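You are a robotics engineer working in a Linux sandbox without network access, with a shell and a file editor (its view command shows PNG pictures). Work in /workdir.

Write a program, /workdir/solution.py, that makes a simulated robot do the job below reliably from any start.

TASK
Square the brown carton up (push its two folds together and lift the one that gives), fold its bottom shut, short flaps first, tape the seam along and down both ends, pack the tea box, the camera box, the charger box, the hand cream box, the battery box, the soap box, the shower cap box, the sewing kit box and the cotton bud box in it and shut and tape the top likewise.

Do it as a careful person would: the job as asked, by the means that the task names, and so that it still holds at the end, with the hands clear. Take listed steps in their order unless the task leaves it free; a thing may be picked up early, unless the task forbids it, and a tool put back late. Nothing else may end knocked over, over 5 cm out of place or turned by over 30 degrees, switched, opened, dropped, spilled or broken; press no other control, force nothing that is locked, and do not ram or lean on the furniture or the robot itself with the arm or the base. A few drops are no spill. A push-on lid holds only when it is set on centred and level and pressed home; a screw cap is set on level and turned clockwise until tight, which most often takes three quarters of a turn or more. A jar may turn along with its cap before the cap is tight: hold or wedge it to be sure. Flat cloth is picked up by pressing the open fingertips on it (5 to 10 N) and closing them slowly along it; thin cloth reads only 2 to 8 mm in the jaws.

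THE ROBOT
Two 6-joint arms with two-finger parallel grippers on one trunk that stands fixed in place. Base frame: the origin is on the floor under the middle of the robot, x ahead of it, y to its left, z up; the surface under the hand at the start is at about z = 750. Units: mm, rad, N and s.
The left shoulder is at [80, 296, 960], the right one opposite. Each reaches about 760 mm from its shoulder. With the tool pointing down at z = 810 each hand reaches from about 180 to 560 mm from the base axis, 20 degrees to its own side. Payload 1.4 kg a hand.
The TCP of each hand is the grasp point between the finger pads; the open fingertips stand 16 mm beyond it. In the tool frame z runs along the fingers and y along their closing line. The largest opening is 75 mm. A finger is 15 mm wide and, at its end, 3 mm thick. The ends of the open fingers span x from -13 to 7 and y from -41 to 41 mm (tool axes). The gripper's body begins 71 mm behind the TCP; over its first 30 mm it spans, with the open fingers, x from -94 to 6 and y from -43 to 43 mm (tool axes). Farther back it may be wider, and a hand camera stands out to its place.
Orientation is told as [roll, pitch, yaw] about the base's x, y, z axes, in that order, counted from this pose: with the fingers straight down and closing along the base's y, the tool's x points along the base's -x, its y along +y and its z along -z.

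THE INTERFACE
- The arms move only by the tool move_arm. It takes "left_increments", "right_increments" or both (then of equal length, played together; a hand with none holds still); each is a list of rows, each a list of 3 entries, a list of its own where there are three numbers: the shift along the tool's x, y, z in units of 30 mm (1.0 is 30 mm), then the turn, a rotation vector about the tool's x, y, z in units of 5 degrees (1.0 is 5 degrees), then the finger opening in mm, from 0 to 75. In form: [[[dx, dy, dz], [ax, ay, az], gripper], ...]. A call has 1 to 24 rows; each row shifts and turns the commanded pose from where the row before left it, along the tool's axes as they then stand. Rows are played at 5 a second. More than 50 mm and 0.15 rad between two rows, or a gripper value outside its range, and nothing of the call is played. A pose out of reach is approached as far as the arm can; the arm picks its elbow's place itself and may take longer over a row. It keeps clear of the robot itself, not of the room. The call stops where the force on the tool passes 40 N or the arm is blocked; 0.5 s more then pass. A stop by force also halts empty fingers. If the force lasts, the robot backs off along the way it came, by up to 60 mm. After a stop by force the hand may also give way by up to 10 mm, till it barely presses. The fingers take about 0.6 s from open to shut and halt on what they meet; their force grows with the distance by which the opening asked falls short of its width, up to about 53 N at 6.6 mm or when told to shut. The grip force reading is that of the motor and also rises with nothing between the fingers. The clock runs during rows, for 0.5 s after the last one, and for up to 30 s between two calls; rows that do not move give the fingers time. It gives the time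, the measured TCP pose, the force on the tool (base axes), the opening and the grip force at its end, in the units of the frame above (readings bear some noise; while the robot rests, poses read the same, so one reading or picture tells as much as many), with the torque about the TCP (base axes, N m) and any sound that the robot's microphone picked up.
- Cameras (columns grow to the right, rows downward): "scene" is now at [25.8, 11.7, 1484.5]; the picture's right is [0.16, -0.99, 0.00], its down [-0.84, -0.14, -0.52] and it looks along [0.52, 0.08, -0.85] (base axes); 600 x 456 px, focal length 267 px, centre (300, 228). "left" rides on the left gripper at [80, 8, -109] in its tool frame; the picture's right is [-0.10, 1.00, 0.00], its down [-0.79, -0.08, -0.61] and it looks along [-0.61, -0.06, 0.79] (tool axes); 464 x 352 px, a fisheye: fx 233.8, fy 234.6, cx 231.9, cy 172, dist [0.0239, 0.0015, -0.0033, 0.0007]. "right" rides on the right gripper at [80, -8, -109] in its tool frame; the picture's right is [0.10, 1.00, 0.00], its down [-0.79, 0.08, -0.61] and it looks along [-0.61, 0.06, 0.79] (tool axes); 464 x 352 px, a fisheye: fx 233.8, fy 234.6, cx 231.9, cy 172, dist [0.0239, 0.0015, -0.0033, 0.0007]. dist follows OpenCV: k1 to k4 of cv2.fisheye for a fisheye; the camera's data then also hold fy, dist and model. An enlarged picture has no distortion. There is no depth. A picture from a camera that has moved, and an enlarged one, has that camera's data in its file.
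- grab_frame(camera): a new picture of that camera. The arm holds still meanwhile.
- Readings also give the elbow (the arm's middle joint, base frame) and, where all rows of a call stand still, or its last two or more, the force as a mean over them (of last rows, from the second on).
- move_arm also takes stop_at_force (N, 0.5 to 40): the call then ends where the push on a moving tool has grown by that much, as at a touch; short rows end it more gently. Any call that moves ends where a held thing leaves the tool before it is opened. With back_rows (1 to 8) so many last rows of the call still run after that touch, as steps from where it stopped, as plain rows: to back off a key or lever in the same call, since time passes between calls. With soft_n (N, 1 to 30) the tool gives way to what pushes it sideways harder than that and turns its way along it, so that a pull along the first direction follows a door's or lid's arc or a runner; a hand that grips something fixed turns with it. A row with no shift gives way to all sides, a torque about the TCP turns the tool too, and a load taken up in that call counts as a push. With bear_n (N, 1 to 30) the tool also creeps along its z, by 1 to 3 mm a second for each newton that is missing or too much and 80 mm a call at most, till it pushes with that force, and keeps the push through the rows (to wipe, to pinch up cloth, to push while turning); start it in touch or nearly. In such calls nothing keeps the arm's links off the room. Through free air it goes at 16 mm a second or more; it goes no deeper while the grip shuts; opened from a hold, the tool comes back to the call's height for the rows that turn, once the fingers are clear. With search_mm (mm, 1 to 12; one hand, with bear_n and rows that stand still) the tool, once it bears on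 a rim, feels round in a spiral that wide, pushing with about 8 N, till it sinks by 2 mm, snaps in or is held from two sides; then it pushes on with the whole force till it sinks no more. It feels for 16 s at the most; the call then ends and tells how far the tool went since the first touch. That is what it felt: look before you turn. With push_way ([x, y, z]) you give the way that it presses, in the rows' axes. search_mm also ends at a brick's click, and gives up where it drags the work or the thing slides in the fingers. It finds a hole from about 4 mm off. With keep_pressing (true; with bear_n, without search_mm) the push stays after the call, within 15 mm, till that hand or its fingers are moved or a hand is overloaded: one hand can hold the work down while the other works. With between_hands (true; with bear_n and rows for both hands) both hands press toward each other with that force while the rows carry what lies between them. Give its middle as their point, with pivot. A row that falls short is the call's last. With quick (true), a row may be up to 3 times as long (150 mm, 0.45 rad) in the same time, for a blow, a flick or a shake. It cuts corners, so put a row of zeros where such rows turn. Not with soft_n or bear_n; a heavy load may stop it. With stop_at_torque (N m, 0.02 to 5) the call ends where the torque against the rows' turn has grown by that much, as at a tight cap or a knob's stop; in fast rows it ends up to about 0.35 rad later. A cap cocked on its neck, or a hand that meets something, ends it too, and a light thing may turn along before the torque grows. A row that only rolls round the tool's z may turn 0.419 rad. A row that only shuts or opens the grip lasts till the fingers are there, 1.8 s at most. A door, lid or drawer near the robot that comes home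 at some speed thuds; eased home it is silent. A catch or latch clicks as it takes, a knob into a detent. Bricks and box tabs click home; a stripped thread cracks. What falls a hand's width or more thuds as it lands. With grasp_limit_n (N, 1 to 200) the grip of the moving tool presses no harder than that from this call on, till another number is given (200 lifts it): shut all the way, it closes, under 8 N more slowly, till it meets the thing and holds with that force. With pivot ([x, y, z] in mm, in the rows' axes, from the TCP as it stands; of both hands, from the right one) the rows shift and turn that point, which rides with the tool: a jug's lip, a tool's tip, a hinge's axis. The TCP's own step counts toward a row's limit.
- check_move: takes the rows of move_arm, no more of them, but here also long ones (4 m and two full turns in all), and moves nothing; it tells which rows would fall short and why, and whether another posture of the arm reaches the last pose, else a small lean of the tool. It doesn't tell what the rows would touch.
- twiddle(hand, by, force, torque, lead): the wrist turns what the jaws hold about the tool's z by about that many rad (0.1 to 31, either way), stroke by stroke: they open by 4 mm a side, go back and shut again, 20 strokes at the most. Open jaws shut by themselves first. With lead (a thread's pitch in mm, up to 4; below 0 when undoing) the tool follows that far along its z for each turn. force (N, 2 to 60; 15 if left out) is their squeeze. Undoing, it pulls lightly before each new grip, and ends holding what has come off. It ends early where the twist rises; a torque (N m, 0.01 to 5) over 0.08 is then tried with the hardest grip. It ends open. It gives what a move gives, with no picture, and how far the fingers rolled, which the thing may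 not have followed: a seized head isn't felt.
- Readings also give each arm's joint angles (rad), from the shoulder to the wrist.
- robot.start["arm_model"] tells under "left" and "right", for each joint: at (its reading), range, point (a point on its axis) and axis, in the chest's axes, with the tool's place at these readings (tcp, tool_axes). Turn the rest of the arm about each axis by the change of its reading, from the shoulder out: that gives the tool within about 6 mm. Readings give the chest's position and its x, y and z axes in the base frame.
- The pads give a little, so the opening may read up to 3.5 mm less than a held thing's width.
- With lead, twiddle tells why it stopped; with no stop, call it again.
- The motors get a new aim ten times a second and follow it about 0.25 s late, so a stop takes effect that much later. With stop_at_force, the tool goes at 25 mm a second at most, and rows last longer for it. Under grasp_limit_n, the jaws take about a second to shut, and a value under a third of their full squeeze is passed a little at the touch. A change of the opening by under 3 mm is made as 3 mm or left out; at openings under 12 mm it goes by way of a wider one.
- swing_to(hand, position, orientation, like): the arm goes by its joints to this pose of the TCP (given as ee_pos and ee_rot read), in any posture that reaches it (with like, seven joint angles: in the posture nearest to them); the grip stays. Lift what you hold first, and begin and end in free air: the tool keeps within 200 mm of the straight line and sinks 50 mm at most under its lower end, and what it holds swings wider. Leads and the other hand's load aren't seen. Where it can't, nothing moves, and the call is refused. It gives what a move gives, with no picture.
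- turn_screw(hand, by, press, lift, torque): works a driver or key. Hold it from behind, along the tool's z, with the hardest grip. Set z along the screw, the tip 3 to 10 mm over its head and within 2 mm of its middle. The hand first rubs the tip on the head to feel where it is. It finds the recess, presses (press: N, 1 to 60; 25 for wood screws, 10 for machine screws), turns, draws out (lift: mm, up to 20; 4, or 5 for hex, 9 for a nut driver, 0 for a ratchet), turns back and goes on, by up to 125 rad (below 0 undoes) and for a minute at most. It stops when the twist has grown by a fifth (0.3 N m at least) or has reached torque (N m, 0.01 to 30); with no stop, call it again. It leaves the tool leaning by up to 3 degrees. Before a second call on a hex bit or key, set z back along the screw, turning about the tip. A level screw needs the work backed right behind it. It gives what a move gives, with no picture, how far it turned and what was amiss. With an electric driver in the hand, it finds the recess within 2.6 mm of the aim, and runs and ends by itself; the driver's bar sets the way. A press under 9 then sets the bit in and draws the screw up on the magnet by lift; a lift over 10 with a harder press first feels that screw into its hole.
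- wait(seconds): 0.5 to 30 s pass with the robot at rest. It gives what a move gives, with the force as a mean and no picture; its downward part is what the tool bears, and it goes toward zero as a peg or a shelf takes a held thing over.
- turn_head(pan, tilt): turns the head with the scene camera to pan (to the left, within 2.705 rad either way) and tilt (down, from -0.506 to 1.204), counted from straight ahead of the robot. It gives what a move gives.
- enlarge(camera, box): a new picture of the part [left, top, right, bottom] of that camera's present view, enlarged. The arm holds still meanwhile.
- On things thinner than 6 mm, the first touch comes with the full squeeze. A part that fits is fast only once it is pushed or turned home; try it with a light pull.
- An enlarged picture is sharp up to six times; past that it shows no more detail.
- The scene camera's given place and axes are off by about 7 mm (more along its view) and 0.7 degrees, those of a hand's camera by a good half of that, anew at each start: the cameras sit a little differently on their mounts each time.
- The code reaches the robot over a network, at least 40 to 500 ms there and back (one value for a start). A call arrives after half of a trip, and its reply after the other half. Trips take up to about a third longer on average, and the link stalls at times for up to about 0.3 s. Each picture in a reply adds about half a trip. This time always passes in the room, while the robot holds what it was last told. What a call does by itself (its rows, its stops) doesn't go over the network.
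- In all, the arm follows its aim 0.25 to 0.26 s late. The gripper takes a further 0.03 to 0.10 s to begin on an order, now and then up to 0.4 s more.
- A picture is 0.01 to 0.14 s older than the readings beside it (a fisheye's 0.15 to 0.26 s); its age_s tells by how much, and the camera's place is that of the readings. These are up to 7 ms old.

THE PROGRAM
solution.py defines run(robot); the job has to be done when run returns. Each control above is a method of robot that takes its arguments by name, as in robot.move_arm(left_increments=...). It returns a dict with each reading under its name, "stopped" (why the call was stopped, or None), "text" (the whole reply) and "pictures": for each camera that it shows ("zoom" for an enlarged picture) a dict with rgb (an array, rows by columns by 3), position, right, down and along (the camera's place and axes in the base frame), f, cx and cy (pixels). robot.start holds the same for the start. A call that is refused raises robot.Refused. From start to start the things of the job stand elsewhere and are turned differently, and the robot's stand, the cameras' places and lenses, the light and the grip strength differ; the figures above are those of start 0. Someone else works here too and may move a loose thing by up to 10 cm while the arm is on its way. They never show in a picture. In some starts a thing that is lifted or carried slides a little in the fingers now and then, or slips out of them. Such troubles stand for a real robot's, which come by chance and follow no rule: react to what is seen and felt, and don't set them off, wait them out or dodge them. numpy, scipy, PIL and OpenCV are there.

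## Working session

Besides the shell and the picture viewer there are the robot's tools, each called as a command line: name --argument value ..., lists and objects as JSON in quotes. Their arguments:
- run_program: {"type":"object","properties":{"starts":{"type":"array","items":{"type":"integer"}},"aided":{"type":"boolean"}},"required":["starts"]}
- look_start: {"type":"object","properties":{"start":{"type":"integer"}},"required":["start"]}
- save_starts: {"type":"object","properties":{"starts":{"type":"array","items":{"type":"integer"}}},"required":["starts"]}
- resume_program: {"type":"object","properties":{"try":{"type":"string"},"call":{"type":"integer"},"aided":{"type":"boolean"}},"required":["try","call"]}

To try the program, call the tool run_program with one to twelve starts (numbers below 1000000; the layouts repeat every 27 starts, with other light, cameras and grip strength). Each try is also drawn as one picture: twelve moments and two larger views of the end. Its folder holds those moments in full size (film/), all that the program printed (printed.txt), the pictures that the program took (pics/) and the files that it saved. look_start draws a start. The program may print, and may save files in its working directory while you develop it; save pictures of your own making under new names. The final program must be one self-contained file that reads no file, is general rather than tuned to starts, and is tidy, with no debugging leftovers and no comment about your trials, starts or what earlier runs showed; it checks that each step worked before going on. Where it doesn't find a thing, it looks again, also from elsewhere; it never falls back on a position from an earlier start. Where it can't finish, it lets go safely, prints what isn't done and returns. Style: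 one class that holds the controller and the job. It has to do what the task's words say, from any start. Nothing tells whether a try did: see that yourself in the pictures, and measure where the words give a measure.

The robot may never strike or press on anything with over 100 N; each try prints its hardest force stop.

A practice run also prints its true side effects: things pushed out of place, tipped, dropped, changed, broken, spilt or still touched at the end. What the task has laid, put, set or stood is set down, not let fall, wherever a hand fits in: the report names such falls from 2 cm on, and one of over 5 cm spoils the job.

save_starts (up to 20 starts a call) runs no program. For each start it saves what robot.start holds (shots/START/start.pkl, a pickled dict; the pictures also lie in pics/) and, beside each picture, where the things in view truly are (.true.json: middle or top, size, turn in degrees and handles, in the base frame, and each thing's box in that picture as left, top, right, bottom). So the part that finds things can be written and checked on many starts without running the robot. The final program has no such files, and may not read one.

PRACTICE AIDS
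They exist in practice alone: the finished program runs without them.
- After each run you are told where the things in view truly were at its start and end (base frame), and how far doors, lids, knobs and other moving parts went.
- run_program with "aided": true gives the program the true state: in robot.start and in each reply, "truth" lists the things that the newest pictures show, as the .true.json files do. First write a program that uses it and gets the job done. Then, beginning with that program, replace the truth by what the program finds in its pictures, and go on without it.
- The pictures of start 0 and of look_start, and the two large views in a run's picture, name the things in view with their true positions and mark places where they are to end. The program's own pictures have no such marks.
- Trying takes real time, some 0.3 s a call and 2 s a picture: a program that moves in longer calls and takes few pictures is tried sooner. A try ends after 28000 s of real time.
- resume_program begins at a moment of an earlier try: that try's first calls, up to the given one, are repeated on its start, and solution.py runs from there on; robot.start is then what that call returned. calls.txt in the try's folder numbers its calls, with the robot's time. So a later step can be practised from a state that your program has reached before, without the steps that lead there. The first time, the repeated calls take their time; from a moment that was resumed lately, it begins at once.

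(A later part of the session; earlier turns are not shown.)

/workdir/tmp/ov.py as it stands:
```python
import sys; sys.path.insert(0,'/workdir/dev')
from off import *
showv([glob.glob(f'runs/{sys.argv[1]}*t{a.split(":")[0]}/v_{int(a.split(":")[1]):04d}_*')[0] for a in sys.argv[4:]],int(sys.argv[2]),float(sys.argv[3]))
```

```bash
cd /workdir && sed -n 135,300p src/d_job.py
```

```text
    def place_flat(self):
        """Slides the flat carton, in short strokes, to where both hands reach its folds."""
        for _ in range(8):
            self.see_flat(self.flat.centre, 30)
            shift, angle = self.flat_place[0] - self.origin, self.flat_place[1] - self.yaw
            if norm(shift) < 18 and abs(angle) < 4:
                return
            share = 1 / max(1, norm(shift) / 110, abs(angle) / 16)
            place, yaw = self.origin + share * shift, self.yaw + share * angle
            spots = (220, -20, 8), (180, 0, 8), (150, 25, 8), (90, 30, 8)
            self.drag([(-70, -20, 8), max(spots, key=lambda spot: min(self.at(*spot)[0], 280))], place, yaw)
            self.flat = self.flat._replace(centre=place + 85 * heading(yaw - 90), yaw=yaw)
            self.park()
        raise RuntimeError('the flat carton does not slide')

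    def open_carton(self):
        self.limit_grip(200, *HANDS)
        for grips in ((3, 10), (5, 9), (0, 10), (3, 12)):
            self.place_flat()
            lifted = self.square_up(*grips)
            self.park()
            if lifted:
                self.see_carton((*self.at(50, 0, 0)[:2], self.yaw, 50), (20, 30, 5, 30, *OPEN), (True, False, OPEN))
            if self.shear > 50:
                del self.fixtures['flat']
                self.squared = True
                return
        raise RuntimeError('the carton does not open')

    def at_fold(self, hand, a, z, force, lean, grip):
        """The edge of the upper fingertip at a fold of the flat carton; the opening sets its height over the lower one."""
        inward = self.u * SIDE[hand]
        R = tool_axes(inward * sin(lean) - Z * cos(lean) + 0.35 * self.v, -self.v)
        edge = TIP - Y * SIDE[hand] * (3 + grip / 2)
        return way(self.at(a, -10, z + (6 + grip) * sin(lean)) - R @ edge, R, grip, force)

    def square_up(self, left_grip, right_grip):
        """Pushes the folds together, lifts the right one and takes it well past upright. Whether it gave."""
        u = self.u

        def left(a, z, force=ZERO, more=0):
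            return self.at_fold(LEFT, a, z, force, 40 + more, left_grip)

        def right(a, z, force=ZERO, more=0):
            return self.at_fold(RIGHT, a, z, force, 37 + more, right_grip)

        def arc(angle, push):
            return right(120 + 170 * cos(angle), 170 * sin(angle) - 6, -push * (u * cos(angle) + Z * sin(angle)),
                         -angle / 10)

        def lift(*stages):
            self.move(10, pressing=True, right=[arc(*stage) for stage in stages],
                      left=[left(-120, 0, max(push * cos(angle) - 4, 0) * u - 8 * Z, angle / 10) for angle, push in stages])

        def span():
            return norm(np.subtract(*[p + R @ TIP for p, R in map(self.pose, HANDS)]))

        self.swing(left=left(-140, 90), right=right(310, 90))
        self.move(left=left(-138, 25), right=right(308, 25))
        self.settle(*HANDS)
        self.move(8, pressing=True, left=left(-132, 0, -8 * Z), right=right(304, 0, -6 * Z))
        self.feel(RIGHT, Z)
        self.move(8, pressing=True, right=[right(304, 0, -2 * Z), right(278, 0, -5 * u - 2 * Z)])
        self.origin = self.origin - 12 * u
        self.move(10, pressing=True, left=left(-120, 0, 11 * u - 8 * Z), right=right(290, 0, -14 * u - 2 * Z))
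        flat = span()
        for more in 0, 3, 6:
            lift((14, 16 + more), (28, 19 + more))
            self.call('wait', seconds=1)
            lift((45, 14 + more))
            self.report_lift(flat - span())
            if span() < flat - 10:
                break
        else:
            lift((14, 10), (4, 3))
            self.move(10, pressing=True, left=[left(-125, 5), left(-140, 70)], right=[right(305, 10), right(315, 70)])
            return False
        lift((60, 9), (80, 6), (98, 6))
        self.move(left=[left(-140, 70, more=10), left(-195, 200, more=-22)])
        self.move(10, right=[arc(115, 7), arc(135, 7), arc(120, 3), arc(105, 3), arc(90, 3), right(210, 215, more=-9)])
        return True

    # ---------------------------------------------------------------- turning the carton

    def on_short_flap(self, hand, edge, yaw, tilt, pitch, grip=None, back=0, lift=0, shear=90):
        """A pinch on the near short flap of the carton tilted up about its far edge on the table."""
        ahead, u = heading(yaw), heading(yaw - 90)
        along, across = ahead * cos(tilt) - Z * sin(tilt), ahead * sin(tilt) + Z * cos(tilt)
        flap = u * cos(shear) + across * sin(shear)
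        fingers, (height, depth) = along * cos(pitch) - flap * sin(pitch), (110, 14) if pitch > 0 else (92, 30)
        p = edge + (3 + lift) * Z - SIDE[hand] * 121 * u + height * flap - (self.length - depth) * along - back * fingers
        return way(p, tool_axes(fingers, -flap), grip)

    def check_pinch(self, *hands):
        for hand in hands:
            if not 0.8 < self.opening(hand) < 5.5:
                raise RuntimeError(f'the {hand} hand does not hold its flap')

    def stand_up(self, to_centre, to_yaw):
        """Takes the lying carton by its near short flaps and stands it on its far end."""
        self.length = 189 if self.upright else 270
        start, yaw, shear = self.at(0, self.length - 135, 0), self.yaw, self.shear
        end = to_centre - 86 * heading(to_yaw)
        half, pinch = vec(485, (start[1] + end[1]) / 2, TABLE), self.on_short_flap
        self.swing(left=pinch(LEFT, start + 120 * Z, yaw, 0, 40, 75, 45, 0, shear))
        self.move(left=pinch(LEFT, start, yaw, 0, 18, 75, np.clip(self.at(-121, -135, 0)[0] - 318, 24, 46), 22, shear))
        self.settle(LEFT, tolerance=4)
        self.move(left=[pinch(LEFT, start, yaw, 0, 10, 75, 0, 0, shear), way(grip=0)])
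        self.note_('pinched')
        self.check_pinch(LEFT)
        self.move(15, left=[pinch(LEFT, start, yaw, 10, 10, 0, 0, 0, 85), pinch(LEFT, (start + half) / 2, yaw, 30, 10),
                            pinch(LEFT, half, 0, 50, 10)])
        self.note_('50')
        self.check_pinch(LEFT)
        self.swing(right=pinch(RIGHT, half, 0, 50, -35, 75, 100))
        self.move(right=[pinch(RIGHT, half, 0, 50, -35), way(grip=0)])
        self.check_pinch(RIGHT)
        self.move(left=[way(grip=24), pinch(LEFT, half, 0, 50, -35), way(grip=0)])
        self.note_('regrasped')
        self.check_pinch(*HANDS)
        stages = (half, 0, 53, 16), (0.6 * half + 0.4 * end, 0.33, 66, 22), (end + 15 * Y, 0.5, 84, 24), (end, 1, 93, 22), (end, 1, 90, -2)
        self.move(15, **self.both(pinch, *[(edge, share * to_yaw, tilt, -35, 0, 0, lift) for edge, share, tilt, lift in stages]))
        self.relax()
        self.set_frame(to_centre + (self.length - 87.5) * Z, to_yaw)

    def carry(self, centre, yaw):
        """Lifts the standing carton by its pinched short flaps and sets it down at another place."""
        Q, to = turn(Z, yaw - self.yaw), np.r_[centre[:2], self.origin[2]]
        paths = {}
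        for hand, (p, R, _, _) in self.want.items():
            q = to + Q @ (p - self.origin)
            paths[hand] = [way(p + 12 * Z), way(q + 12 * Z, Q @ R), way(q)]
        self.move(12, **paths)
        self.set_frame(to, yaw)

    def erect(self, centre, yaw):
        """Gets the squared carton to stand at a place, its short flaps upright between the fingers of both hands."""
        self.headroom = 1025 if self.upright else 1065
        if self.lying:
            self.stand_up(*((centre, yaw) if self.upright else (centre - (12, 12, 0), yaw - 3)))
        else:
            self.pinch_short_flaps()
            self.carry(centre, yaw)
        for attempt in range(4):
            self.check_pinch(*HANDS)
            self.see_standing(OPEN, 5, 20)
            if norm((self.origin - centre)[:2]) < 14 + 5 * attempt and abs(self.yaw - yaw) < 2.5 + attempt:
                return
            self.carry(centre, yaw)
        raise RuntimeError('the carton does not come to its place')

    def bent(self, hand, end, *folds):
        """The path that folds the upright short flap at one end, pinched by a hand, inward by these angles."""
        p, R = self.want[hand][:2]
        hinge = np.r_[p[:2], self.origin[2]]
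        turns = [turn(heading(self.yaw - 90 + self.shear), fold * SIDE[end]) for fold in folds]
        return [way(hinge + Q @ (p - hinge), Q @ R) for Q in turns]

    def on_end_flap(self, end, fold, grip=None, back=0):
        """A pinch from above on the standing carton's short flap at one end."""
        along = heading(self.yaw - 90 + self.shear)
        Q = turn(along, fold * SIDE[end])
        R = Q @ tool_axes(along * sin(35) - Z * cos(35), -along)
        return way(self.at(-121 * SIDE[end], 6, 0) + Q @ ((65 + back) * Z) - back / 2 * along, R, grip)
```

```bash
cd /workdir && sed -n 58,92p runs/171_start1102/log.txt | cut -c1-150; echo; sed -n 33,100p runs/171_start1104/log.txt | grep -v "lays\|roller" | cut -c1-150; echo; sed -n 22,40p runs/171_start1106/log.txt | cut -c1-150;  python3 tmp/ov.py 171 3 0.8 1107:170 1107:184 1104:236 1104:237 1104:305 1104:304
```

```text
304 lays ['rip'] rip l tip=[-78.  63.  12.] err=[ 2. -1.  2.] op=0.0 r tip=[-138.    2.  -50.] err=[-1.  2. -0.] op=21.6 
318 carton 422 -144 30 89 90 90 83 84 S q=0.86  snap
319 tape heard True covered 1.00
--ck 319 taped t 545.7
325 carton 445 -69 0 90 90 90 91 90 S q=0.85 
337 carton 517 -70 -3 90 3 -2 -2 2 L q=0.91 
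347 carton 408 -30 1 90 0 0 3 -3 S q=0.86 
--ck 347 upright t 605.5
352 carton 412 -28 1 90 -35 -33 2 -1 S q=0.90 
--ck 352 splayed t 616.2
359 carton 412 -28 1 90 -35 -32 2 -2 S q=0.91 
362 tea l grasp c=11 pitch=89 at=[369. 270. 773.] d=[1. 3. 0.],-1 sc=2.5 None
369 carton 411 -28 1 90 -35 -32 2 -2 S q=0.91 
l tip=[-38.  28. -57.] err=[-0.  1.  2.] op=60.8 
383 camer l grasp c=0 pitch=80 at=[556. 385. 772.] d=[3. 3. 0.],-0 sc=1.8 None
    err pick [1. 1. 7.] op 69.6
    err pick [-2. -0. -4.] op 49.2
391 carton 411 -28 1 90 -35 -32 2 -2 S q=0.93 
l tip=[ 27.  33. -63.] err=[-0.  1.  2.] op=49.2 
406 charg l grasp c=48 pitch=58 at=[558. 129. 767.] d=[-1.  3.  2.],-2 sc=1.4 None
    err pick [-3. -3. -6.] op 62.8
423 charg l grasp c=0 pitch=80 at=[370. 276. 767.] d=[ 1. -0.  3.],3 sc=1.0 None
430 carton 398 -74 -3 90 -45 -34 2 -2 S q=0.93 
l tip=[ 28. -38. -62.] err=[1. 1. 5.] op=47.2 
443 hand  l grasp c=0 pitch=89 at=[464. 369. 768.] d=[1. 2. 4.],-0 sc=1.7 None
451 carton 398 -75 -3 90 -47 -32 1 -2 S q=0.95 
l tip=[-37. -39. -67.] err=[1. 0. 1.] op=34.8 
463 batte l grasp c=2 pitch=58 at=[652. 384. 764.] d=[ 5.  3. -1.],-0 sc=2.1 None
477 batte l grasp c=6 pitch=87 at=[514. 372. 764.] d=[ 0. -0. -0.],0 sc=2.4 None
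    err pick [-3.  0. -5.] op 44.8
484 carton 398 -75 -3 90 -47 -32 1 -2 S q=0.94 
l tip=[-40.  34. -35.] err=[-0.  1.  1.] op=44.8 
498 soap l grasp c=3 pitch=89 at=[509. 272. 762.] d=[1. 2. 2.],-0 sc=1.3 None
    err pick [-3. -1. -4.] op 44.0
505 carton 398 -75 -2 90 -47 -32 1 -2 S q=0.93 

168 carton 476 -136 16 89 87 87 0 77 S q=0.87 
174 carton 475 -137 15 89 90 90 0 89 S q=0.93 
181 carton 438 -154 30 89 90 90 45 90 S q=0.91 
186 carton 440 -153 30 88 90 90 87 90 S q=0.96 
--ck 186 long t 336.8
189 gun [ 408. -590.] 29 m=0.54 None
236 carton 439 -153 30 89 90 90 82 86 S q=0.86  rip snap
237 tape heard False covered 0.99
TROUBLE 237 <lambda>:2296 close:1778 tape:1739
Trouble: the tape does not cover the seam and both ends
246 carton 439 -153 30 89 90 90 82 84 S q=0.88 
251 carton 424 -146 27 89 90 90 82 85 S q=0.88 
257 carton 431 -148 26 88 90 90 82 86 S q=0.91 
--ck 257 long t 469.0
260 gun [ 417. -595.] 30 m=0.57 None
TEXT 287 the left forearm leant on something, up to 8 N
TEXT 288 the left forearm leant on something, up to 16 N
TEXT 289 the left forearm leant on something, up to 17 N
304 carton 432 -146 26 89 90 90 82 85 S q=0.85  rip snap
305 tape heard False covered 1.00
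TROUBLE 305 <lambda>:2296 close:1778 tape:1739
Trouble: the tape does not cover the seam and both ends
314 carton 432 -146 26 89 90 90 82 85 S q=0.85 
317 carton 439 -146 26 89 90 90 82 86 S q=0.89 
--ck 317 long t 581.9
320 gun [ 423. -605.] 32 m=0.66 None
TEXT 346 the left forearm leant on something, up to 12 N
TEXT 347 the left forearm leant on something, up to 18 N
TEXT 348 the left forearm leant on something, up to 18 N
TEXT 350 the left forearm leant on something, up to 6 N
TEXT 351 the left forearm leant on something, up to 9 N
368 carton 445 -143 26 89 90 90 82 85 S q=0.86  rip rip snap
369 tape heard False covered 1.00

    err pick [ 2. -0.  5.] op 74.7
158 sewin l grasp c=19 pitch=75 at=[398. -92. 772.] d=[15.  5.  4.],-6 sc=2.2 None
    err pick [ 2. -2.  6.] op 75.0
    err pick [-2.  1. -5.] op 59.4
178 cotto r grasp c=25 pitch=52 at=[ 685. -232.  761.] d=[-6. -6. -3.],1 sc=1.8 None
    err put [2. 2. 4.] op 66.9
195 cotto l grasp c=12 pitch=75 at=[398. -92. 773.] d=[10.  7.  7.],2 sc=2.1 None
    err put [ 1.  0. 15.] op 39.3
TROUBLE 205 clear_work_area:2129 shift_box:2114 put:2088
Trouble: the cotton bud box rests on something
222 cotto l grasp c=24 pitch=75 at=[408. -85. 773.] d=[ 5. -4. 10.],-1 sc=2.1 None
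    err pick [ 1. -1.  4.] op 63.4
    err pick [-1.  0. -5.] op 38.9
239 showe r grasp c=31 pitch=46 at=[ 683. -101.  762.] d=[-3. -4. -4.],-1 sc=1.7 None
    err pick [4. 2. 8.] op 74.8
    err pick [-1. -1. -9.] op 57.1
    err put [1. 2. 4.] op 57.1
256 showe l grasp c=12 pitch=75 at=[398. -92. 774.] d=[13.  4.  6.],-0 sc=2.0 None
    err put [1. 0. 8.] op 41.2
```

View /workdir/tmp/a.png

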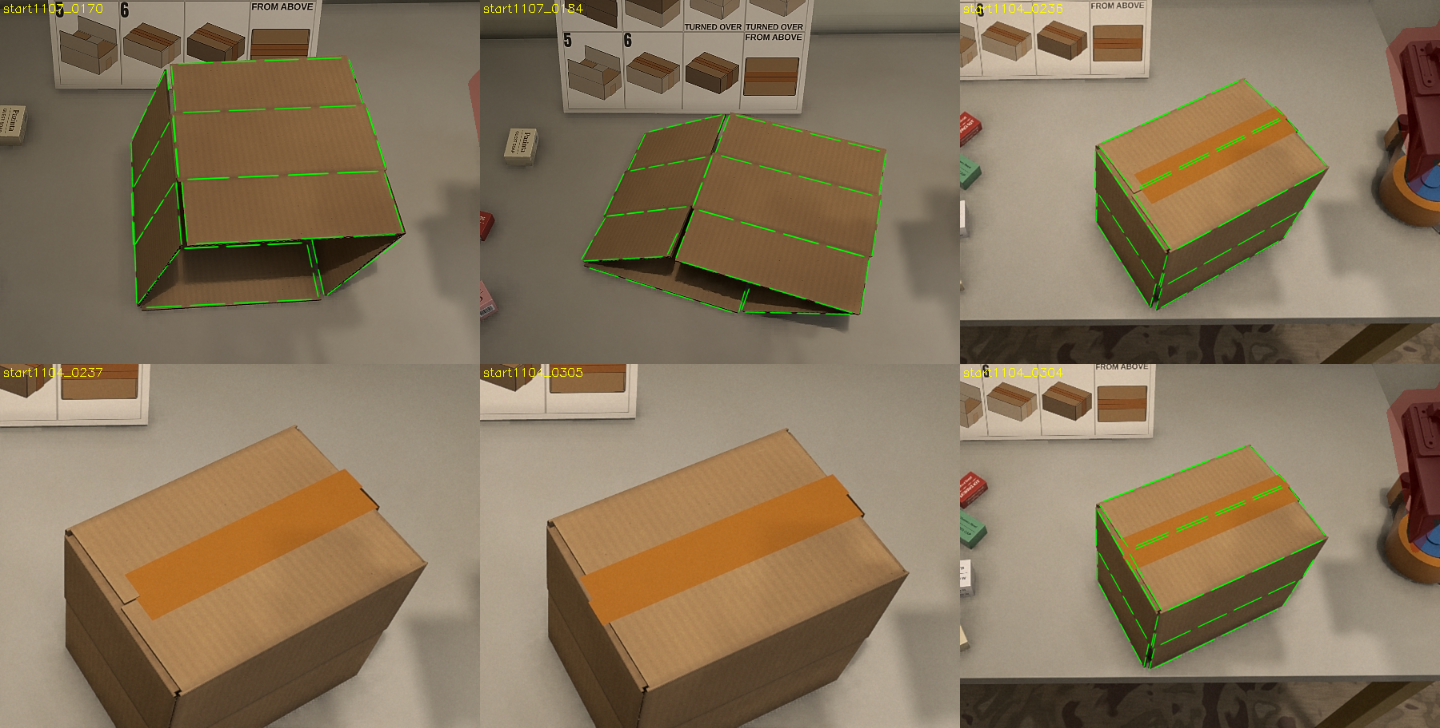

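```bash
cd /workdir && sed -n 1,4p runs/171_start1104/log.txt | cut -c1-220; sed -n 38,122p runs/171_start1104/log.txt | sed 's/l tip.*op=[0-9.]* r tip/r/' | cut -c1-130; tail -22 runs/171_start1104/log.txt | sed 's/l tip.*op=[0-9.]* r tip/r/' | cut -c1-130
```

```text
9 carton 439 -50 -2 2 L q=0.83 
sightings [24, 15] [True, True]
cal [ 0.2 -0.4  0.2  0.4  0.8 -1.8] [-0.3  0.7  0.8  1.   1.5 -1.2] [ 2.   5.5 -1.6 -0.3  0.  -0. ] [-6.5  2.6  8.  -0.1  0.1 -0.2] [-1.3  1.5 -7.8 -0.2 -0.2  0. ]
29 carton 434 -46 -2 2 L q=0.74 
189 gun [ 408. -590.] 29 m=0.54 None
201 roller [ 1.1  4.  18.1] m=0.96 seen [160.6  16.9  32. ]
207 lays ['rip'] rip r=[135.  -1.  -6.] err=[ 1. -1.  0.] op=21.8 
208 lays ['rip'] rip r=[102.  -5.  15.] err=[-5. -5. -4.] op=21.8 
209 roller [ 1.   4.4 18. ] m=1.00 seen [101.7  -5.6  19. ]
210 lays ['rip', 'rip'] rip, rip r=[37. -3. 20.] err=[ 2. -3.  1.] op=21.8 
215 lays ['rip', 'rip'] rip, rip r=[-24.  -3.  20.] err=[ 1. -3.  1.] op=21.8 
216 roller [ 3.4  0.2 13. ] m=0.97 seen [-19.5  -7.8  19. ]
217 lays ['rip', 'rip', 'rip'] rip, rip, rip r=[-83.  -3.  17.] err=[ 5. -3. -2.] op=21.8 
218 roller [-17.7  17.7  34.3] m=0.62 seen [-109.4    7.8   19. ]
219 lays ['nothing'] r=[-110.   -0.   20.] err=[ 0. -0.  1.] op=21.8 
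222 lays ['rip'] rip r=[-83.   3.  13.] err=[54.  3. 63.] op=21.8 
236 carton 439 -153 30 89 90 90 82 86 S q=0.86  rip snap
237 tape heard False covered 0.99
TROUBLE 237 <lambda>:2296 close:1778 tape:1739
Trouble: the tape does not cover the seam and both ends
246 carton 439 -153 30 89 90 90 82 84 S q=0.88 
251 carton 424 -146 27 89 90 90 82 85 S q=0.88 
257 carton 431 -148 26 88 90 90 82 86 S q=0.91 
--ck 257 long t 469.0
260 gun [ 417. -595.] 30 m=0.57 None
270 roller [ 1.9  4.7 18.6] m=0.95 seen [162.   19.2  31.2]
275 lays ['rip'] rip r=[134.  -0.  -4.] err=[ 0. -0.  2.] op=21.8 
276 lays ['rip'] rip r=[103.  -6.  15.] err=[-4. -6. -4.] op=21.8 
277 roller [ 1.9  4.7 18.7] m=1.00 seen [103.2  -5.9  19. ]
278 lays ['rip', 'rip'] rip, rip r=[37. -1. 20.] err=[ 2. -1.  1.] op=21.8 
283 lays ['rip', 'rip'] rip, rip r=[-22.  -0.  19.] err=[ 3. -0. -0.] op=21.8 
284 roller [ 5. -1. 16.] m=0.98 seen [-15.   -2.2  19. ]
285 lays ['rip', 'rip', 'rip'] rip, rip, rip r=[-84.  -2.  16.] err=[ 4. -2. -3.] op=21.8 
286 roller [ 8.7 -1.2 21.4] m=0.68 seen [-75.7   2.1  19. ]
TEXT 287 the left forearm leant on something, up to 8 N
287 lays ['rip'] rip r=[-92.  -8.  18.] err=[18. -8. -1.] op=21.8 
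TEXT 288 the left forearm leant on something, up to 16 N
TEXT 289 the left forearm leant on something, up to 17 N
290 lays ['rip'] rip r=[-82.   2.  15.] err=[55.  2. 65.] op=22.0 
304 carton 432 -146 26 89 90 90 82 85 S q=0.85  rip snap
305 tape heard False covered 1.00
TROUBLE 305 <lambda>:2296 close:1778 tape:1739
Trouble: the tape does not cover the seam and both ends
314 carton 432 -146 26 89 90 90 82 85 S q=0.85 
317 carton 439 -146 26 89 90 90 82 86 S q=0.89 
--ck 317 long t 581.9
320 gun [ 423. -605.] 32 m=0.66 None
330 roller [ 1.9  5.5 16.5] m=0.95 seen [159.1  17.   32.5]
334 lays ['rip'] rip r=[134.  -0.  -9.] err=[ 0. -0. -3.] op=21.8 
335 lays ['rip'] rip r=[105.  -3.  15.] err=[-2. -3. -4.] op=21.8 
336 roller [ 1.9  5.5 16.5] m=1.00 seen [104.8  -2.9  19. ]
337 lays ['rip', 'rip'] rip, rip r=[40.  0. 20.] err=[5. 0. 1.] op=21.8 
342 lays ['rip', 'rip'] rip, rip r=[-20.   2.  19.] err=[ 5.  2. -0.] op=21.8 
343 roller [ 5.4 -0.7 14. ] m=0.98 seen [-12.9   0.6  19. ]
344 lays ['rip', 'rip', 'rip'] rip, rip, rip r=[-84.  -0.  16.] err=[ 4. -0. -3.] op=21.8 
345 roller [ 8.6 -0.2 19.3] m=0.51 seen [-75.8   4.3  19. ]
TEXT 346 the left forearm leant on something, up to 12 N
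346 lays ['nothing'] r=[-76. -12.  19.] err=[ 34. -12.  -0.] op=21.8 
TEXT 347 the left forearm leant on something, up to 18 N
TEXT 348 the left forearm leant on something, up to 18 N
349 lays ['nothing'] r=[-82.   6.  15.] err=[55.  6. 65.] op=22.0 
TEXT 350 the left forearm leant on something, up to 6 N
TEXT 351 the left forearm leant on something, up to 9 N
352 lays ['nothing'] r=[-82.   4.  14.] err=[55.  4. 64.] op=22.0 
355 lays ['snap', 'rip'] snap, rip r=[-83.  -1.  15.] err=[54. -1. 65.] op=22.0 
368 carton 445 -143 26 89 90 90 82 85 S q=0.86  rip rip snap
369 tape heard False covered 1.00
TROUBLE 369 <lambda>:2296 close:1778 tape:1739
Trouble: the tape does not cover the seam and both ends
378 carton 445 -143 26 89 90 90 82 85 S q=0.86 
383 carton 427 -146 28 89 90 90 82 84 S q=0.86 
386 carton 433 -146 27 88 90 90 82 86 S q=0.92 
--ck 386 long t 715.8
388 gun [ 439. -617.] 33 m=0.73 None
391 gun [ 440. -621.] 33 m=0.83 None
402 gun [ 411. -595.] 30 m=0.83 None
--ck 403 gun t 746.3
406 gun [ 414. -593.] 30 m=0.55 None
418 roller [ 1.4  4.7 17.1] m=0.96 seen [160.5  16.9  32.3]
424 lays ['rip'] rip r=[135.   1.  -3.] err=[1. 1. 3.] op=21.8 
425 lays ['rip'] rip r=[99. -7. 14.] err=[-8. -7. -5.] op=21.8 
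426 roller [ 1.4  5.  16.5] m=1.00 seen [99.2 -7.3 19. ]
427 lays ['rip', 'rip'] rip, rip r=[35. -4. 20.] err=[-0. -4.  1.] op=21.8 
432 lays ['rip'] rip r=[-26.  -2.  19.] err=[-1. -2.  0.] op=21.8 
433 roller [ 3.8  0.6 12.6] m=0.97 seen [-20.7  -6.   19. ]
434 lays ['rip', 'rip'] rip, rip r=[-91.  -4.  18.] err=[-3. -4. -1.] op=21.8 
435 roller [ 7.4 -0.7 21.1] m=0.54 seen [-83.8   2.1  19. ]
TEXT 436 the left forearm leant on something, up to 9 N
436 lays ['nothing'] r=[-98. -11.  18.] err=[ 12. -11.  -1.] op=21.8 
817 gun [ 472. -554.] 44 m=0.82 None
819 gun [ 473. -553.] 44 m=0.81 None
832 gun [ 405. -588.] 27 m=0.83 None
--ck 833 gun2 t 1514.6
836 gun [ 406. -586.] 27 m=0.52 None
846 roller [ 0.5  3.1 17. ] m=0.96 seen [162.6  17.6  34.3]
850 lays ['rip'] rip r=[135.   1.  -5.] err=[1. 1. 1.] op=21.8 
851 lays ['rip'] rip r=[107.  -1.  17.] err=[-0. -1. -2.] op=21.8 
852 roller [ 0.3  3.3 18.5] m=1.00 seen [106.4   0.4  19. ]
853 lays ['rip', 'rip'] rip, rip r=[41.  0. 20.] err=[6. 0. 1.] op=21.8 
859 lays ['rip', 'rip'] rip, rip r=[-21.  -1.  20.] err=[ 4. -1.  1.] op=21.8 
860 roller [ 4.3 -3.9 13.4] m=0.97 seen [-12.9  -3.5  19. ]
861 lays ['rip', 'rip', 'rip'] rip, rip, rip r=[-83.  -4.  17.] err=[ 5. -4. -2.] op=21.8 
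862 roller [ 3.3  1.  14.5] m=0.94 seen [-79.5  -5.3  19. ]
863 lays ['rip'] rip r=[-105.   -3.   19.] err=[ 5. -3.  0.] op=21.8 
866 lays ['rip', 'snap', 'rip'] rip, snap, rip r=[-137.   -1.  -48.] err=[-0. -1.  2.] op=21.8 
880 carton 455 -148 33 90 90 90 81 83 S q=0.86  snap
881 tape heard True covered 1.00
--ck 881 taped2 t 1608.9
883 gun [ 411. -601.] 29 m=0.80 None
894 gun [ 469. -375.] 21 m=0.83 None
The carton is packed and taped.
```

```bash
cd /workdir && sed -n 123,135p runs/171_start1104/log.txt | cut -c1-170; grep -h "roller.*seen \[ *-[789]" runs/1[67]*/log.txt | sed 's/.*m=//' | cut -c1-3 | sort | uniq -c | tr '\n' ';'; grep "roller.*seen \[ *-[789]" runs/171_start110[01]/log.txt; python3 tmp/ov.py 171 3 0.8 1104:216 1104:218 1104:286 1104:345 1104:862 1104:435
```

```text
TEXT 437 the left forearm leant on something, up to 16 N
TEXT 438 the left forearm leant on something, up to 16 N
439 lays ['rip'] rip l tip=[-80.  70.  13.] err=[0. 6. 3.] op=0.0 r tip=[-144.    3.  -44.] err=[-7.  3.  6.] op=21.8 
453 carton 435 -146 28 89 90 90 82 86 S q=0.84  snap
454 tape heard True covered 1.00
--ck 454 taped t 843.4
460 carton 445 -73 -2 90 90 90 90 90 S q=0.86 
474 carton 526 -72 1 90 2 -1 -2 1 L q=0.88 
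485 carton 404 -26 0 90 0 0 4 0 S q=0.90 
--ck 485 upright t 907.1
490 carton 410 -26 0 90 -35 -32 2 -1 S q=0.92 
--ck 490 splayed t 918.1
497 carton 410 -26 0 90 -35 -32 3 -1 S q=0.92 
      1 0.3;      2 0.5;      1 0.6;      1 0.7;      5 0.8;     55 0.9;runs/171_start1100/log.txt:287 roller [5.  4.4 8.4] m=0.94 seen [-82.5  -4.4  19. ]
runs/171_start1100/log.txt:668 roller [5.8 5.  4.8] m=0.94 seen [-80.3  -6.9  19. ]
runs/171_start1101/log.txt:255 roller [2.9 0.9 2.7] m=0.96 seen [-81.2   0.4  19. ]
runs/171_start1101/log.txt:657 roller [ 4.1 -0.5  6. ] m=0.94 seen [-80.7   0.6  19. ]
```

View /workdir/tmp/a.png

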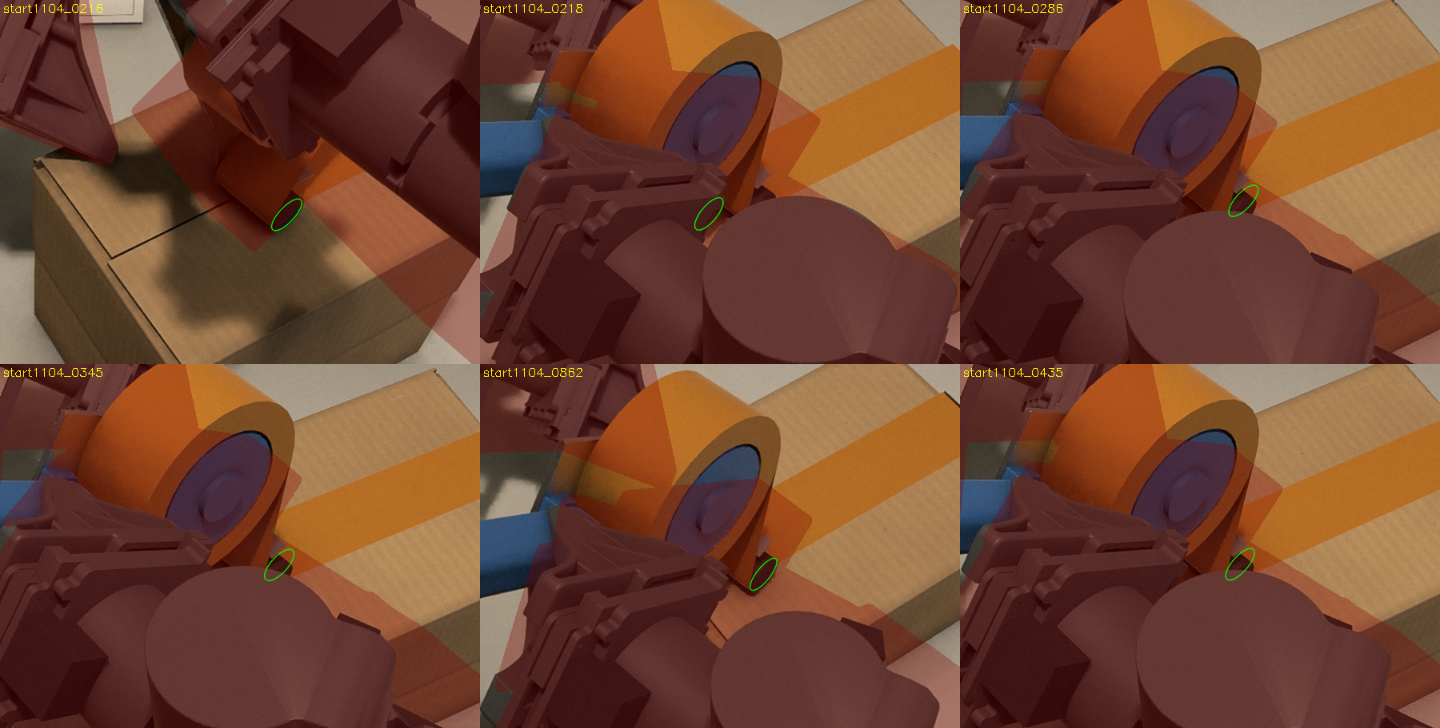

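```bash
cd /workdir && sed -n 112,232p src/a_head.py; sed -n 300,495p src/d_job.py
```

```text
def spin(degrees):
    return Rotation.from_rotvec(degrees, degrees=True).as_matrix()


def tool_axes(fingers, camera):
    """Tool axes from the way the fingers point and the side that the hand camera is on."""
    z = unit(fingers)
    x = unit(camera - z * (z * camera).sum(-1, keepdims=True))
    return np.stack([x, np.cross(z, x), z], -1)


def arm_base(hand):
    return vec(60.2, 300 * SIDE[hand], 960.1)


def forward(hand, q):
    """Joint angles to TCP and tool axes."""
    q = np.moveaxis(np.asarray(q, float), -1, 0)
    side = SIDE[hand]
    swing, fore, pitch = -side * q[0], q[1] + q[2] - CRANK, q[1] + q[2] + q[3] - np.pi / 2
    out = 20 + UPPER * np.sin(q[1]) + FORE * np.sin(fore) + 74 * np.cos(pitch)
    up = UPPER * np.cos(q[1]) + FORE * np.cos(fore) - 74 * np.sin(pitch)
    wrist = turn(Z, np.degrees(swing)) @ turn(Y, np.degrees(pitch)) @ turn(Z, side * (np.degrees(q[4]) - 90))
    R = wrist @ np.c_[-Z, Y, X] @ turn(Z, -side * np.degrees(q[5]))
    centre = arm_base(hand) + np.stack([out * np.cos(swing), out * np.sin(swing), up], -1)
    return centre + R @ WRIST, R


def inverse(hand, p, R):
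    """TCP and tool axes to joint angles, with the margin to the nearest limit (below 0: out of reach)."""
    side = SIDE[hand]
    w = p - R @ WRIST - arm_base(hand)
    swing = np.arctan2(w[..., 1], w[..., 0])
    c, s = np.cos(swing), np.sin(swing)
    (xr, xt, xz), (zr, zt, zz) = [(a[..., 0] * c + a[..., 1] * s, a[..., 1] * c - a[..., 0] * s, a[..., 2])
                                  for a in (R[..., 0], R[..., 2])]
    yaw, pitch = np.arcsin(np.clip(zt, -1, 1)), np.arctan2(-zz, zr)
    roll = np.arctan2(xt * np.cos(yaw) - (xr * np.cos(pitch) - xz * np.sin(pitch)) * np.sin(yaw),
                      -xr * np.sin(pitch) - xz * np.cos(pitch))
    out = np.hypot(w[..., 0], w[..., 1]) - 20 - 74 * np.cos(pitch)
    up = w[..., 2] + 74 * np.sin(pitch)
    span = np.hypot(out, up)
    bend = np.arccos(np.clip((span ** 2 - UPPER ** 2 - FORE ** 2) / (2 * UPPER * FORE), -1, 1))
    shoulder = np.arctan2(out, up) - np.arctan2(FORE * np.sin(bend), UPPER + FORE * np.cos(bend))
    wrist = (pitch - shoulder - bend - CRANK + 1.5 * np.pi) % (2 * np.pi) - np.pi
    q = np.stack([-side * swing, shoulder, bend + CRANK, wrist, np.pi / 2 + side * yaw, -side * roll], -1)
    return q, np.minimum(np.minimum(q - LOW, HIGH - q).min(-1), (UPPER + FORE - span) / 100)


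def give(hand, q, force, point):
    """How far the soft joints must be sent beyond q for the tool to exert a force at a point of it."""
    p, R = forward(hand, q[:, None] + np.r_[np.zeros((1, 6)), np.eye(6)] * 1e-4)
    at = p + R @ point
    return ((at[:, 1:] - at[:, :1]) * force[..., None, :]).sum(-1) / 1e-4 / STIFFNESS


_STEPS = np.arange(-72, 73, 6.0)
LEANS = np.stack(np.meshgrid(_STEPS, _STEPS, _STEPS), -1).reshape(-1, 3)
LEANS = LEANS[norm(LEANS) < 75]
LEAN_AXES = spin(LEANS)


def within_reach(hand, points, R, cost=(1, 1, 1), margin=0.06):
    """R, turned as little as lets the fingertips reach all the points (cost weighs the tool's axes)."""
    points = np.reshape(points, (-1, 1, 3))
    if inverse(hand, points[:, 0] - R @ TIP, np.broadcast_to(R, (len(points), 3, 3)))[1].min() >= margin:
        return R
    options = R @ LEAN_AXES
    room = inverse(hand, points - options @ TIP, options[None])[1].min(0)
    return options[np.argmin(norm(LEANS * cost) + 2000 * np.maximum(margin - room, 0))]


def grid(*axes):
    """Every combination of the values, one row each."""
    return np.stack(np.meshgrid(*axes, indexing='ij'), -1).reshape(-1, len(axes)).astype(float)


def hand_parts(opening):
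    """Points on the outside of a hand in its tool frame: the two fingers, the body with the wrist, the camera."""
    depth, share = grid((0, 12, 24, 38, 52, 68), (0, 0.5, 1)).T
    finger = np.c_[6 - (11 + 1.35 * depth) * share, opening / 2 + 3 + depth * (0.33 - 0.18 * share), 17 - depth]
    body = np.r_[grid((-97, -45, 6), (-43, 0, 43), (-60,)), grid((-125, -68, -12, 45), (-45, 45), (-150, -215))]
    return finger, finger * (1, -1, 1), body, grid((72, 104), (-22, 22), (-134, -102))


def gap(block, points):
    """How far points are from a cuboid, which may lean back (below 0: inside it)."""
    local = (points - block.centre) @ (turn(Z, block.yaw) - block.lean * np.outer(Z, X))
    beyond = np.abs(local) - block.half
    return norm(np.maximum(beyond, 0)) + np.minimum(beyond.max(-1), 0)


def hand_gap(block, p, R, with_gun=False):
    """How far the open hand is from a cuboid in each of many poses."""
    outline = np.concatenate(hand_parts(75) + (GUN_OUTLINE,) * with_gun)
    return gap(block, p[..., None, :] + outline @ np.swapaxes(R, -1, -2)).min(-1)


def corners(block, *shares):
    """Points of an upright cuboid, given as shares of its half sizes."""
    return block.centre + (grid(*shares) * block.half) @ turn(Z, -block.yaw)


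def cheapest(options):
    """Of tuples that begin with their cost, the one that costs least, if any."""
    return min(options, key=lambda option: option[0], default=None)


def way(p=None, R=None, grip=None, force=ZERO):
    """A waypoint of the TCP; None keeps what was. force is what the tool is to exert there."""
    return p, R, grip, force


def tip_way(p, R, grip=None, force=ZERO):
    return p - R @ TIP, R, grip, force


def loose_way(hand, p, R, grip=None):
    """A waypoint in free air: the tool may lean about its fingertips to get there."""
    return tip_way(p + R @ TIP, within_reach(hand, p + R @ TIP, R), grip)

    def splay(self):
        """Bends the short flaps, both still pinched, outward and out of the packing hand's way."""
        self.move(15, **{hand: self.bent(hand, hand, -25, -50, -80, -40) for hand in HANDS})
        self.note_('splayed')
        self.move(**{hand: [way(grip=34), self.withdrawn(hand, 70)] for hand in HANDS})
        self.rise()
        self.see_standing(SPLAYED, (8, 8, 3, 3))

    def pinch_short_flaps(self):
        """Pinches both short flaps and takes them upright; a splayed left one is bent back so that it stays so."""
        folds, pinch = dict(zip(HANDS, self.folds)), self.on_end_flap
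        self.swing(**{hand: [loose_way(hand, *pinch(hand, folds[hand] * 0.4, 55, 95)[:3]), pinch(hand, folds[hand], 55, 60)]
                      for hand in HANDS})
        self.settle(*HANDS)
        self.move(**{hand: [pinch(hand, folds[hand]), way(grip=0)] for hand in HANDS})
        self.check_pinch(*HANDS)
        self.move(15, left=[pinch(LEFT, share * folds[LEFT]) for share in (0.5, 0, -0.67, 0)],
                  right=[pinch(RIGHT, share * folds[RIGHT]) for share in (1, 1, 0.5, 0)])

    # ---------------------------------------------------------------- folding

    def crease(self, end):
        self.move(15, right=self.bent(RIGHT, end, 15, 30, 52, 25))
        self.move(right=[way(grip=40), self.withdrawn(RIGHT, 75)])
        self.rise(RIGHT)

    def crease_short_flaps(self):
        """Bends both short flaps inward, so that they stay leaning. Both hands pinch them at first."""
        self.move(left=[way(grip=40), self.withdrawn(LEFT, 70)])
        self.rise(LEFT)
        self.crease(RIGHT)
        self.see_standing((0, 22, 0, 0), (8, 10, 3, 3))
        fold = self.folds[0]
        p, R = self.on_end_flap(LEFT, fold, back=60)[:2]
        self.swing(right=[loose_way(RIGHT, p + height * Z, R, 60) for height in (35, 0)])
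        self.settle(RIGHT)
        self.move(right=[self.on_end_flap(LEFT, fold), way(grip=0), self.on_end_flap(LEFT, 0)])
        self.check_pinch(RIGHT)
        self.crease(LEFT)
        self.see_standing((20, 20, 0, 0), (10, 10, 3, 3))
        self.creased = True

    def fingertip(self, a, b, z, push=0):
        """The right fingertips over the carton, the hand leaning out over its right end."""
        R = tool_axes(0.45 * self.v - self.u * sin(25) - Z * cos(25), 0.7 * self.u - self.v)
        return tip_way(self.at(a, b, z), within_reach(RIGHT, self.at(a, b, z), R), 0, -push * Z)

    def bar(self, a, z, lean=44, push=0, b=-6):
        """The right hand with the slope of its fingers level, or less so, and its wrist leaning away from the back flap."""
        R = turn(self.u, 18) @ tool_axes(-self.u * sin(lean) - Z * cos(lean), -self.u)
        return tip_way(self.at(a, b, z), within_reach(RIGHT, self.at(a, b, z), R, (1, 3, 1.2), 0.04), 0, -push * Z)

    def on_left_flap(self, a, z, push=0):
        """The left fingertips over the left short flap."""
        p, R = self.at(a, 24, z), tool_axes(self.u * sin(50) - Z * cos(50), -self.u)
        return tip_way(p, within_reach(LEFT, p, R, (2, 1, 2), 0.04), 0, -push * Z)

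    def fold_short_flaps(self):
        """The right hand pulls the left flap down for the left hand to hold, then folds the right one and stays on both."""
        bar, press, start = self.bar, self.on_left_flap, min(self.folds[0], 20)
        if self.folds[0] < 42:
            arc = [(84 * sin(fold) - 145, 84 * cos(fold) - 2) for fold in (start, 32, 50, 68, 80, 95)]
            self.swing(right=bar(arc[0][0], 150, 30))
            self.settle(RIGHT, tolerance=4)
            self.move(15, right=[bar(*point, 28, push) for point, push in zip(arc, (0, 4, 3, 3, 3, 5))])
            self.note_('pulled')
            self.move(right=[bar(-60, 40, 28), bar(-55, 125, 33)])
        self.swing(left=press(-110, 130), right=bar(10, 130))
        self.move(left=press(-82, 75), right=bar(10, 100))
        self.settle(*HANDS, tolerance=4)
        self.move(15, left=[press(-78, 26, 2), press(-76, 8, 4.5)])
        self.note_('left')
        self.move(15, right=[bar(-10, 55, 44, 3), bar(-30, 20, 44, 3), bar(-33, -2, 46, 5)])
        self.move(right=[bar(-30, 40), bar(-30, 70), bar(-52, 70)])
        self.move(15, right=[bar(-60, 25, 44, 2), bar(-62, -2, 43, 5.5)])
        self.note_('right')
        self.move(left=[press(-80, 30), press(-170, 90)])
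        self.see_standing((88, 88, 0, 0), 4, 16)
        self.check_folds(60, -90, -20, -20)

    def check_folds(self, *least):
        for name, fold, needed in zip(('left', 'right', 'front', 'back'), self.folds, least):
            if fold < needed:
                raise RuntimeError(f'the {name} flap is not shut')

    def on_long_flap(self, side, fold, grip=None, back=0, up=0, push=0):
        """The left hand at the left end of the back (side 1) or front (-1) long flap."""
        flap, pitch = Z * cos(fold) - side * self.v * sin(fold), 6 + back / 7
        fingers = self.u * cos(pitch) - flap * sin(pitch)
        p = self.at(-102 + 84 * side * cos(self.shear) - back, 84 * side, 4 + up) + 60 * flap
        return way(p, tool_axes(fingers, -flap), grip, -push * Z)

    def pinch_long_flap(self, side, fold):
        for deeper in 0, 10:
            self.move(left=self.on_long_flap(side, fold, 60, 45))
            self.settle(LEFT, tolerance=4)
            self.move(left=[self.on_long_flap(side, fold, back=-deeper), way(grip=0)])
            if self.opening(LEFT) > 0.8:
                break
        self.check_pinch(LEFT)

    def swivel(self):
        """Draws the carton's left end in by its pinched flap, until the arms can pass each other in taping."""
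        angle = np.clip((17.5 + self.origin @ vec(0.06, 0.082, 0) - self.yaw) / 1.24, 0, 24)
        pivot, Q = self.at(160, 0, 0), turn(Z, angle)
        forces = {LEFT: -2 * self.v, RIGHT: -5 * Z}
        self.move(8, **{hand: [way(force=forces[hand]), (*loose_way(hand, pivot + Q @ (p - pivot), Q @ R)[:3], forces[hand]),
                               way(force=force)]
                        for hand, (p, R, _, force) in self.want.items()})
        self.set_frame(pivot + Q @ (self.origin - pivot), self.yaw + angle)

    def fold_back_flap(self, fold):
        """Folds the back flap over the short ones with the left hand, and leaves the right fingertips on it."""
        pinch, tip = self.on_long_flap, self.fingertip
        self.swing(left=pinch(1, fold, 60, 70, 25))
        self.pinch_long_flap(1, fold)
        if norm(self.want[RIGHT][0] - self.origin) < 120:
            for push in 9, 0:
                self.move(12, left=[pinch(1, angle, push=2) for angle in (15, 30, 40)])
                self.note_('back 43')
                if self.opening(LEFT) < 5.5 or not push:
                    break
                self.move(12, left=pinch(1, 0))
                self.move(12, right=way(force=-push * Z))
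            self.check_pinch(LEFT)
            self.swing(30, right=[self.bar(-45, 70, b=-30), self.bar(0, 130, b=-35)])
        self.move(12, left=[pinch(1, max(angle, fold), push=2) for angle in (45, 60, 76)])
        self.note_('back 76')
        down, *away = pinch(1, 80), pinch(1, 80, 34, up=12), pinch(1, 80, back=55, up=12)
        self.swing(right=tip(85, 20, 120))
        self.see_standing((87, 87, self.folds[2], 75), (2, 2, 3, 6), 18)
        self.check_folds(50, 50, -20, 50)
        b = (27, 37, 20)[self.tried['back flap'] % 3]
        self.tried['back flap'] += 1
        self.move(15, right=[tip(70, b, 60), tip(70, b, 24)])
        self.move(15, left=down, right=tip(70, b, 14, 6.5))
        self.note_('R on')
        self.move(left=away)
        self.note_('released')
        self.move(12, right=tip(70, b, 7, 8))
        self.note_('back flat')

    def fold_front_flap(self, fold):
        """Folds the front flap with the left hand, and leaves its fingertips on both long flaps."""
        pinch = self.on_long_flap
        self.move(left=pinch(-1, fold, 60, 55, 20))
        self.see_standing((90, 90, fold, 90), (1, 1, 3, 3))
        self.check_folds(70, 70, -20, 70)
        self.tried['back flap'] -= 1
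        self.pinch_long_flap(-1, fold)
        self.move(12, left=[pinch(-1, max(angle, fold)) for angle in (15, 30, 45, 60, 76)])
        self.note_('front')
        self.swivel()
        self.note_('swivelled')
        self.move(left=[way(grip=14), pinch(-1, 50, 50), pinch(-1, 50, back=55, up=8)])
        self.swing(left=self.straddle(-25, 120, a=-130))
        self.see_standing((90, 90, 40, 90), (1, 1, 6, 3))
        self.move(left=self.straddle(-30, 75))
        self.move(12, left=[self.straddle(-57 + 60 * sin(angle), 4 + 60 * cos(angle), turn(self.u, -angle) @ self.v * push)
                            for angle, push in ((15, 0), (35, 0), (55, 1), (72, 2))] + [self.straddle(0, 7, -12 * Z)])
        self.move(right=[way(), self.shifted(RIGHT, 45 * Z, 14), self.fingertip(160, -40, 130)])
        self.park(RIGHT)

    def fold_long_flaps(self):
        front, back = self.folds[2:] * (self.folds[2:] > 12)
        if min(front, back) < 44:
            self.fold_back_flap(back)
            self.fold_front_flap(front)
        else:
            self.swing(left=self.straddle(0, 120, grip=75))
            self.settle(LEFT)
            self.move(12, left=[self.straddle(0, 25, -5 * Z, grip=75), self.straddle(0, 7, -12 * Z)])
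        self.see_standing(SHUT, (1, 1, 5, 5))
        self.check_folds(78, 78, 78, 78)

    def straddle(self, b, z, force=ZERO, a=-75, grip=52):
        """The left hand's open fingertips, one for each long flap."""
        R = tool_axes(self.u * sin(35) - Z * cos(35), -self.u)
        return tip_way(self.at(a, b, z), within_reach(LEFT, self.at(a, b, z), R, (2, 1, 2), 0.04), grip, force)

    # ---------------------------------------------------------------- taping

    def take_gun(self):
        """Picks the lying gun up with the hand camera toward its nose, and anew if it has slipped in the fingers."""
        for _ in range(6):
            self.see_gun(1)
            if not self.gun_is_at(*self.gun_place, 26):
                self.set_gun_aside()
                continue
            if not self.grasp_gun(1):
                continue
            self.contact[RIGHT] = ROLLER
            self.move(15, right=self.gun_path())
            if self.holds_gun():
                self.swing(right=self.roller(240, 70, 12))
```

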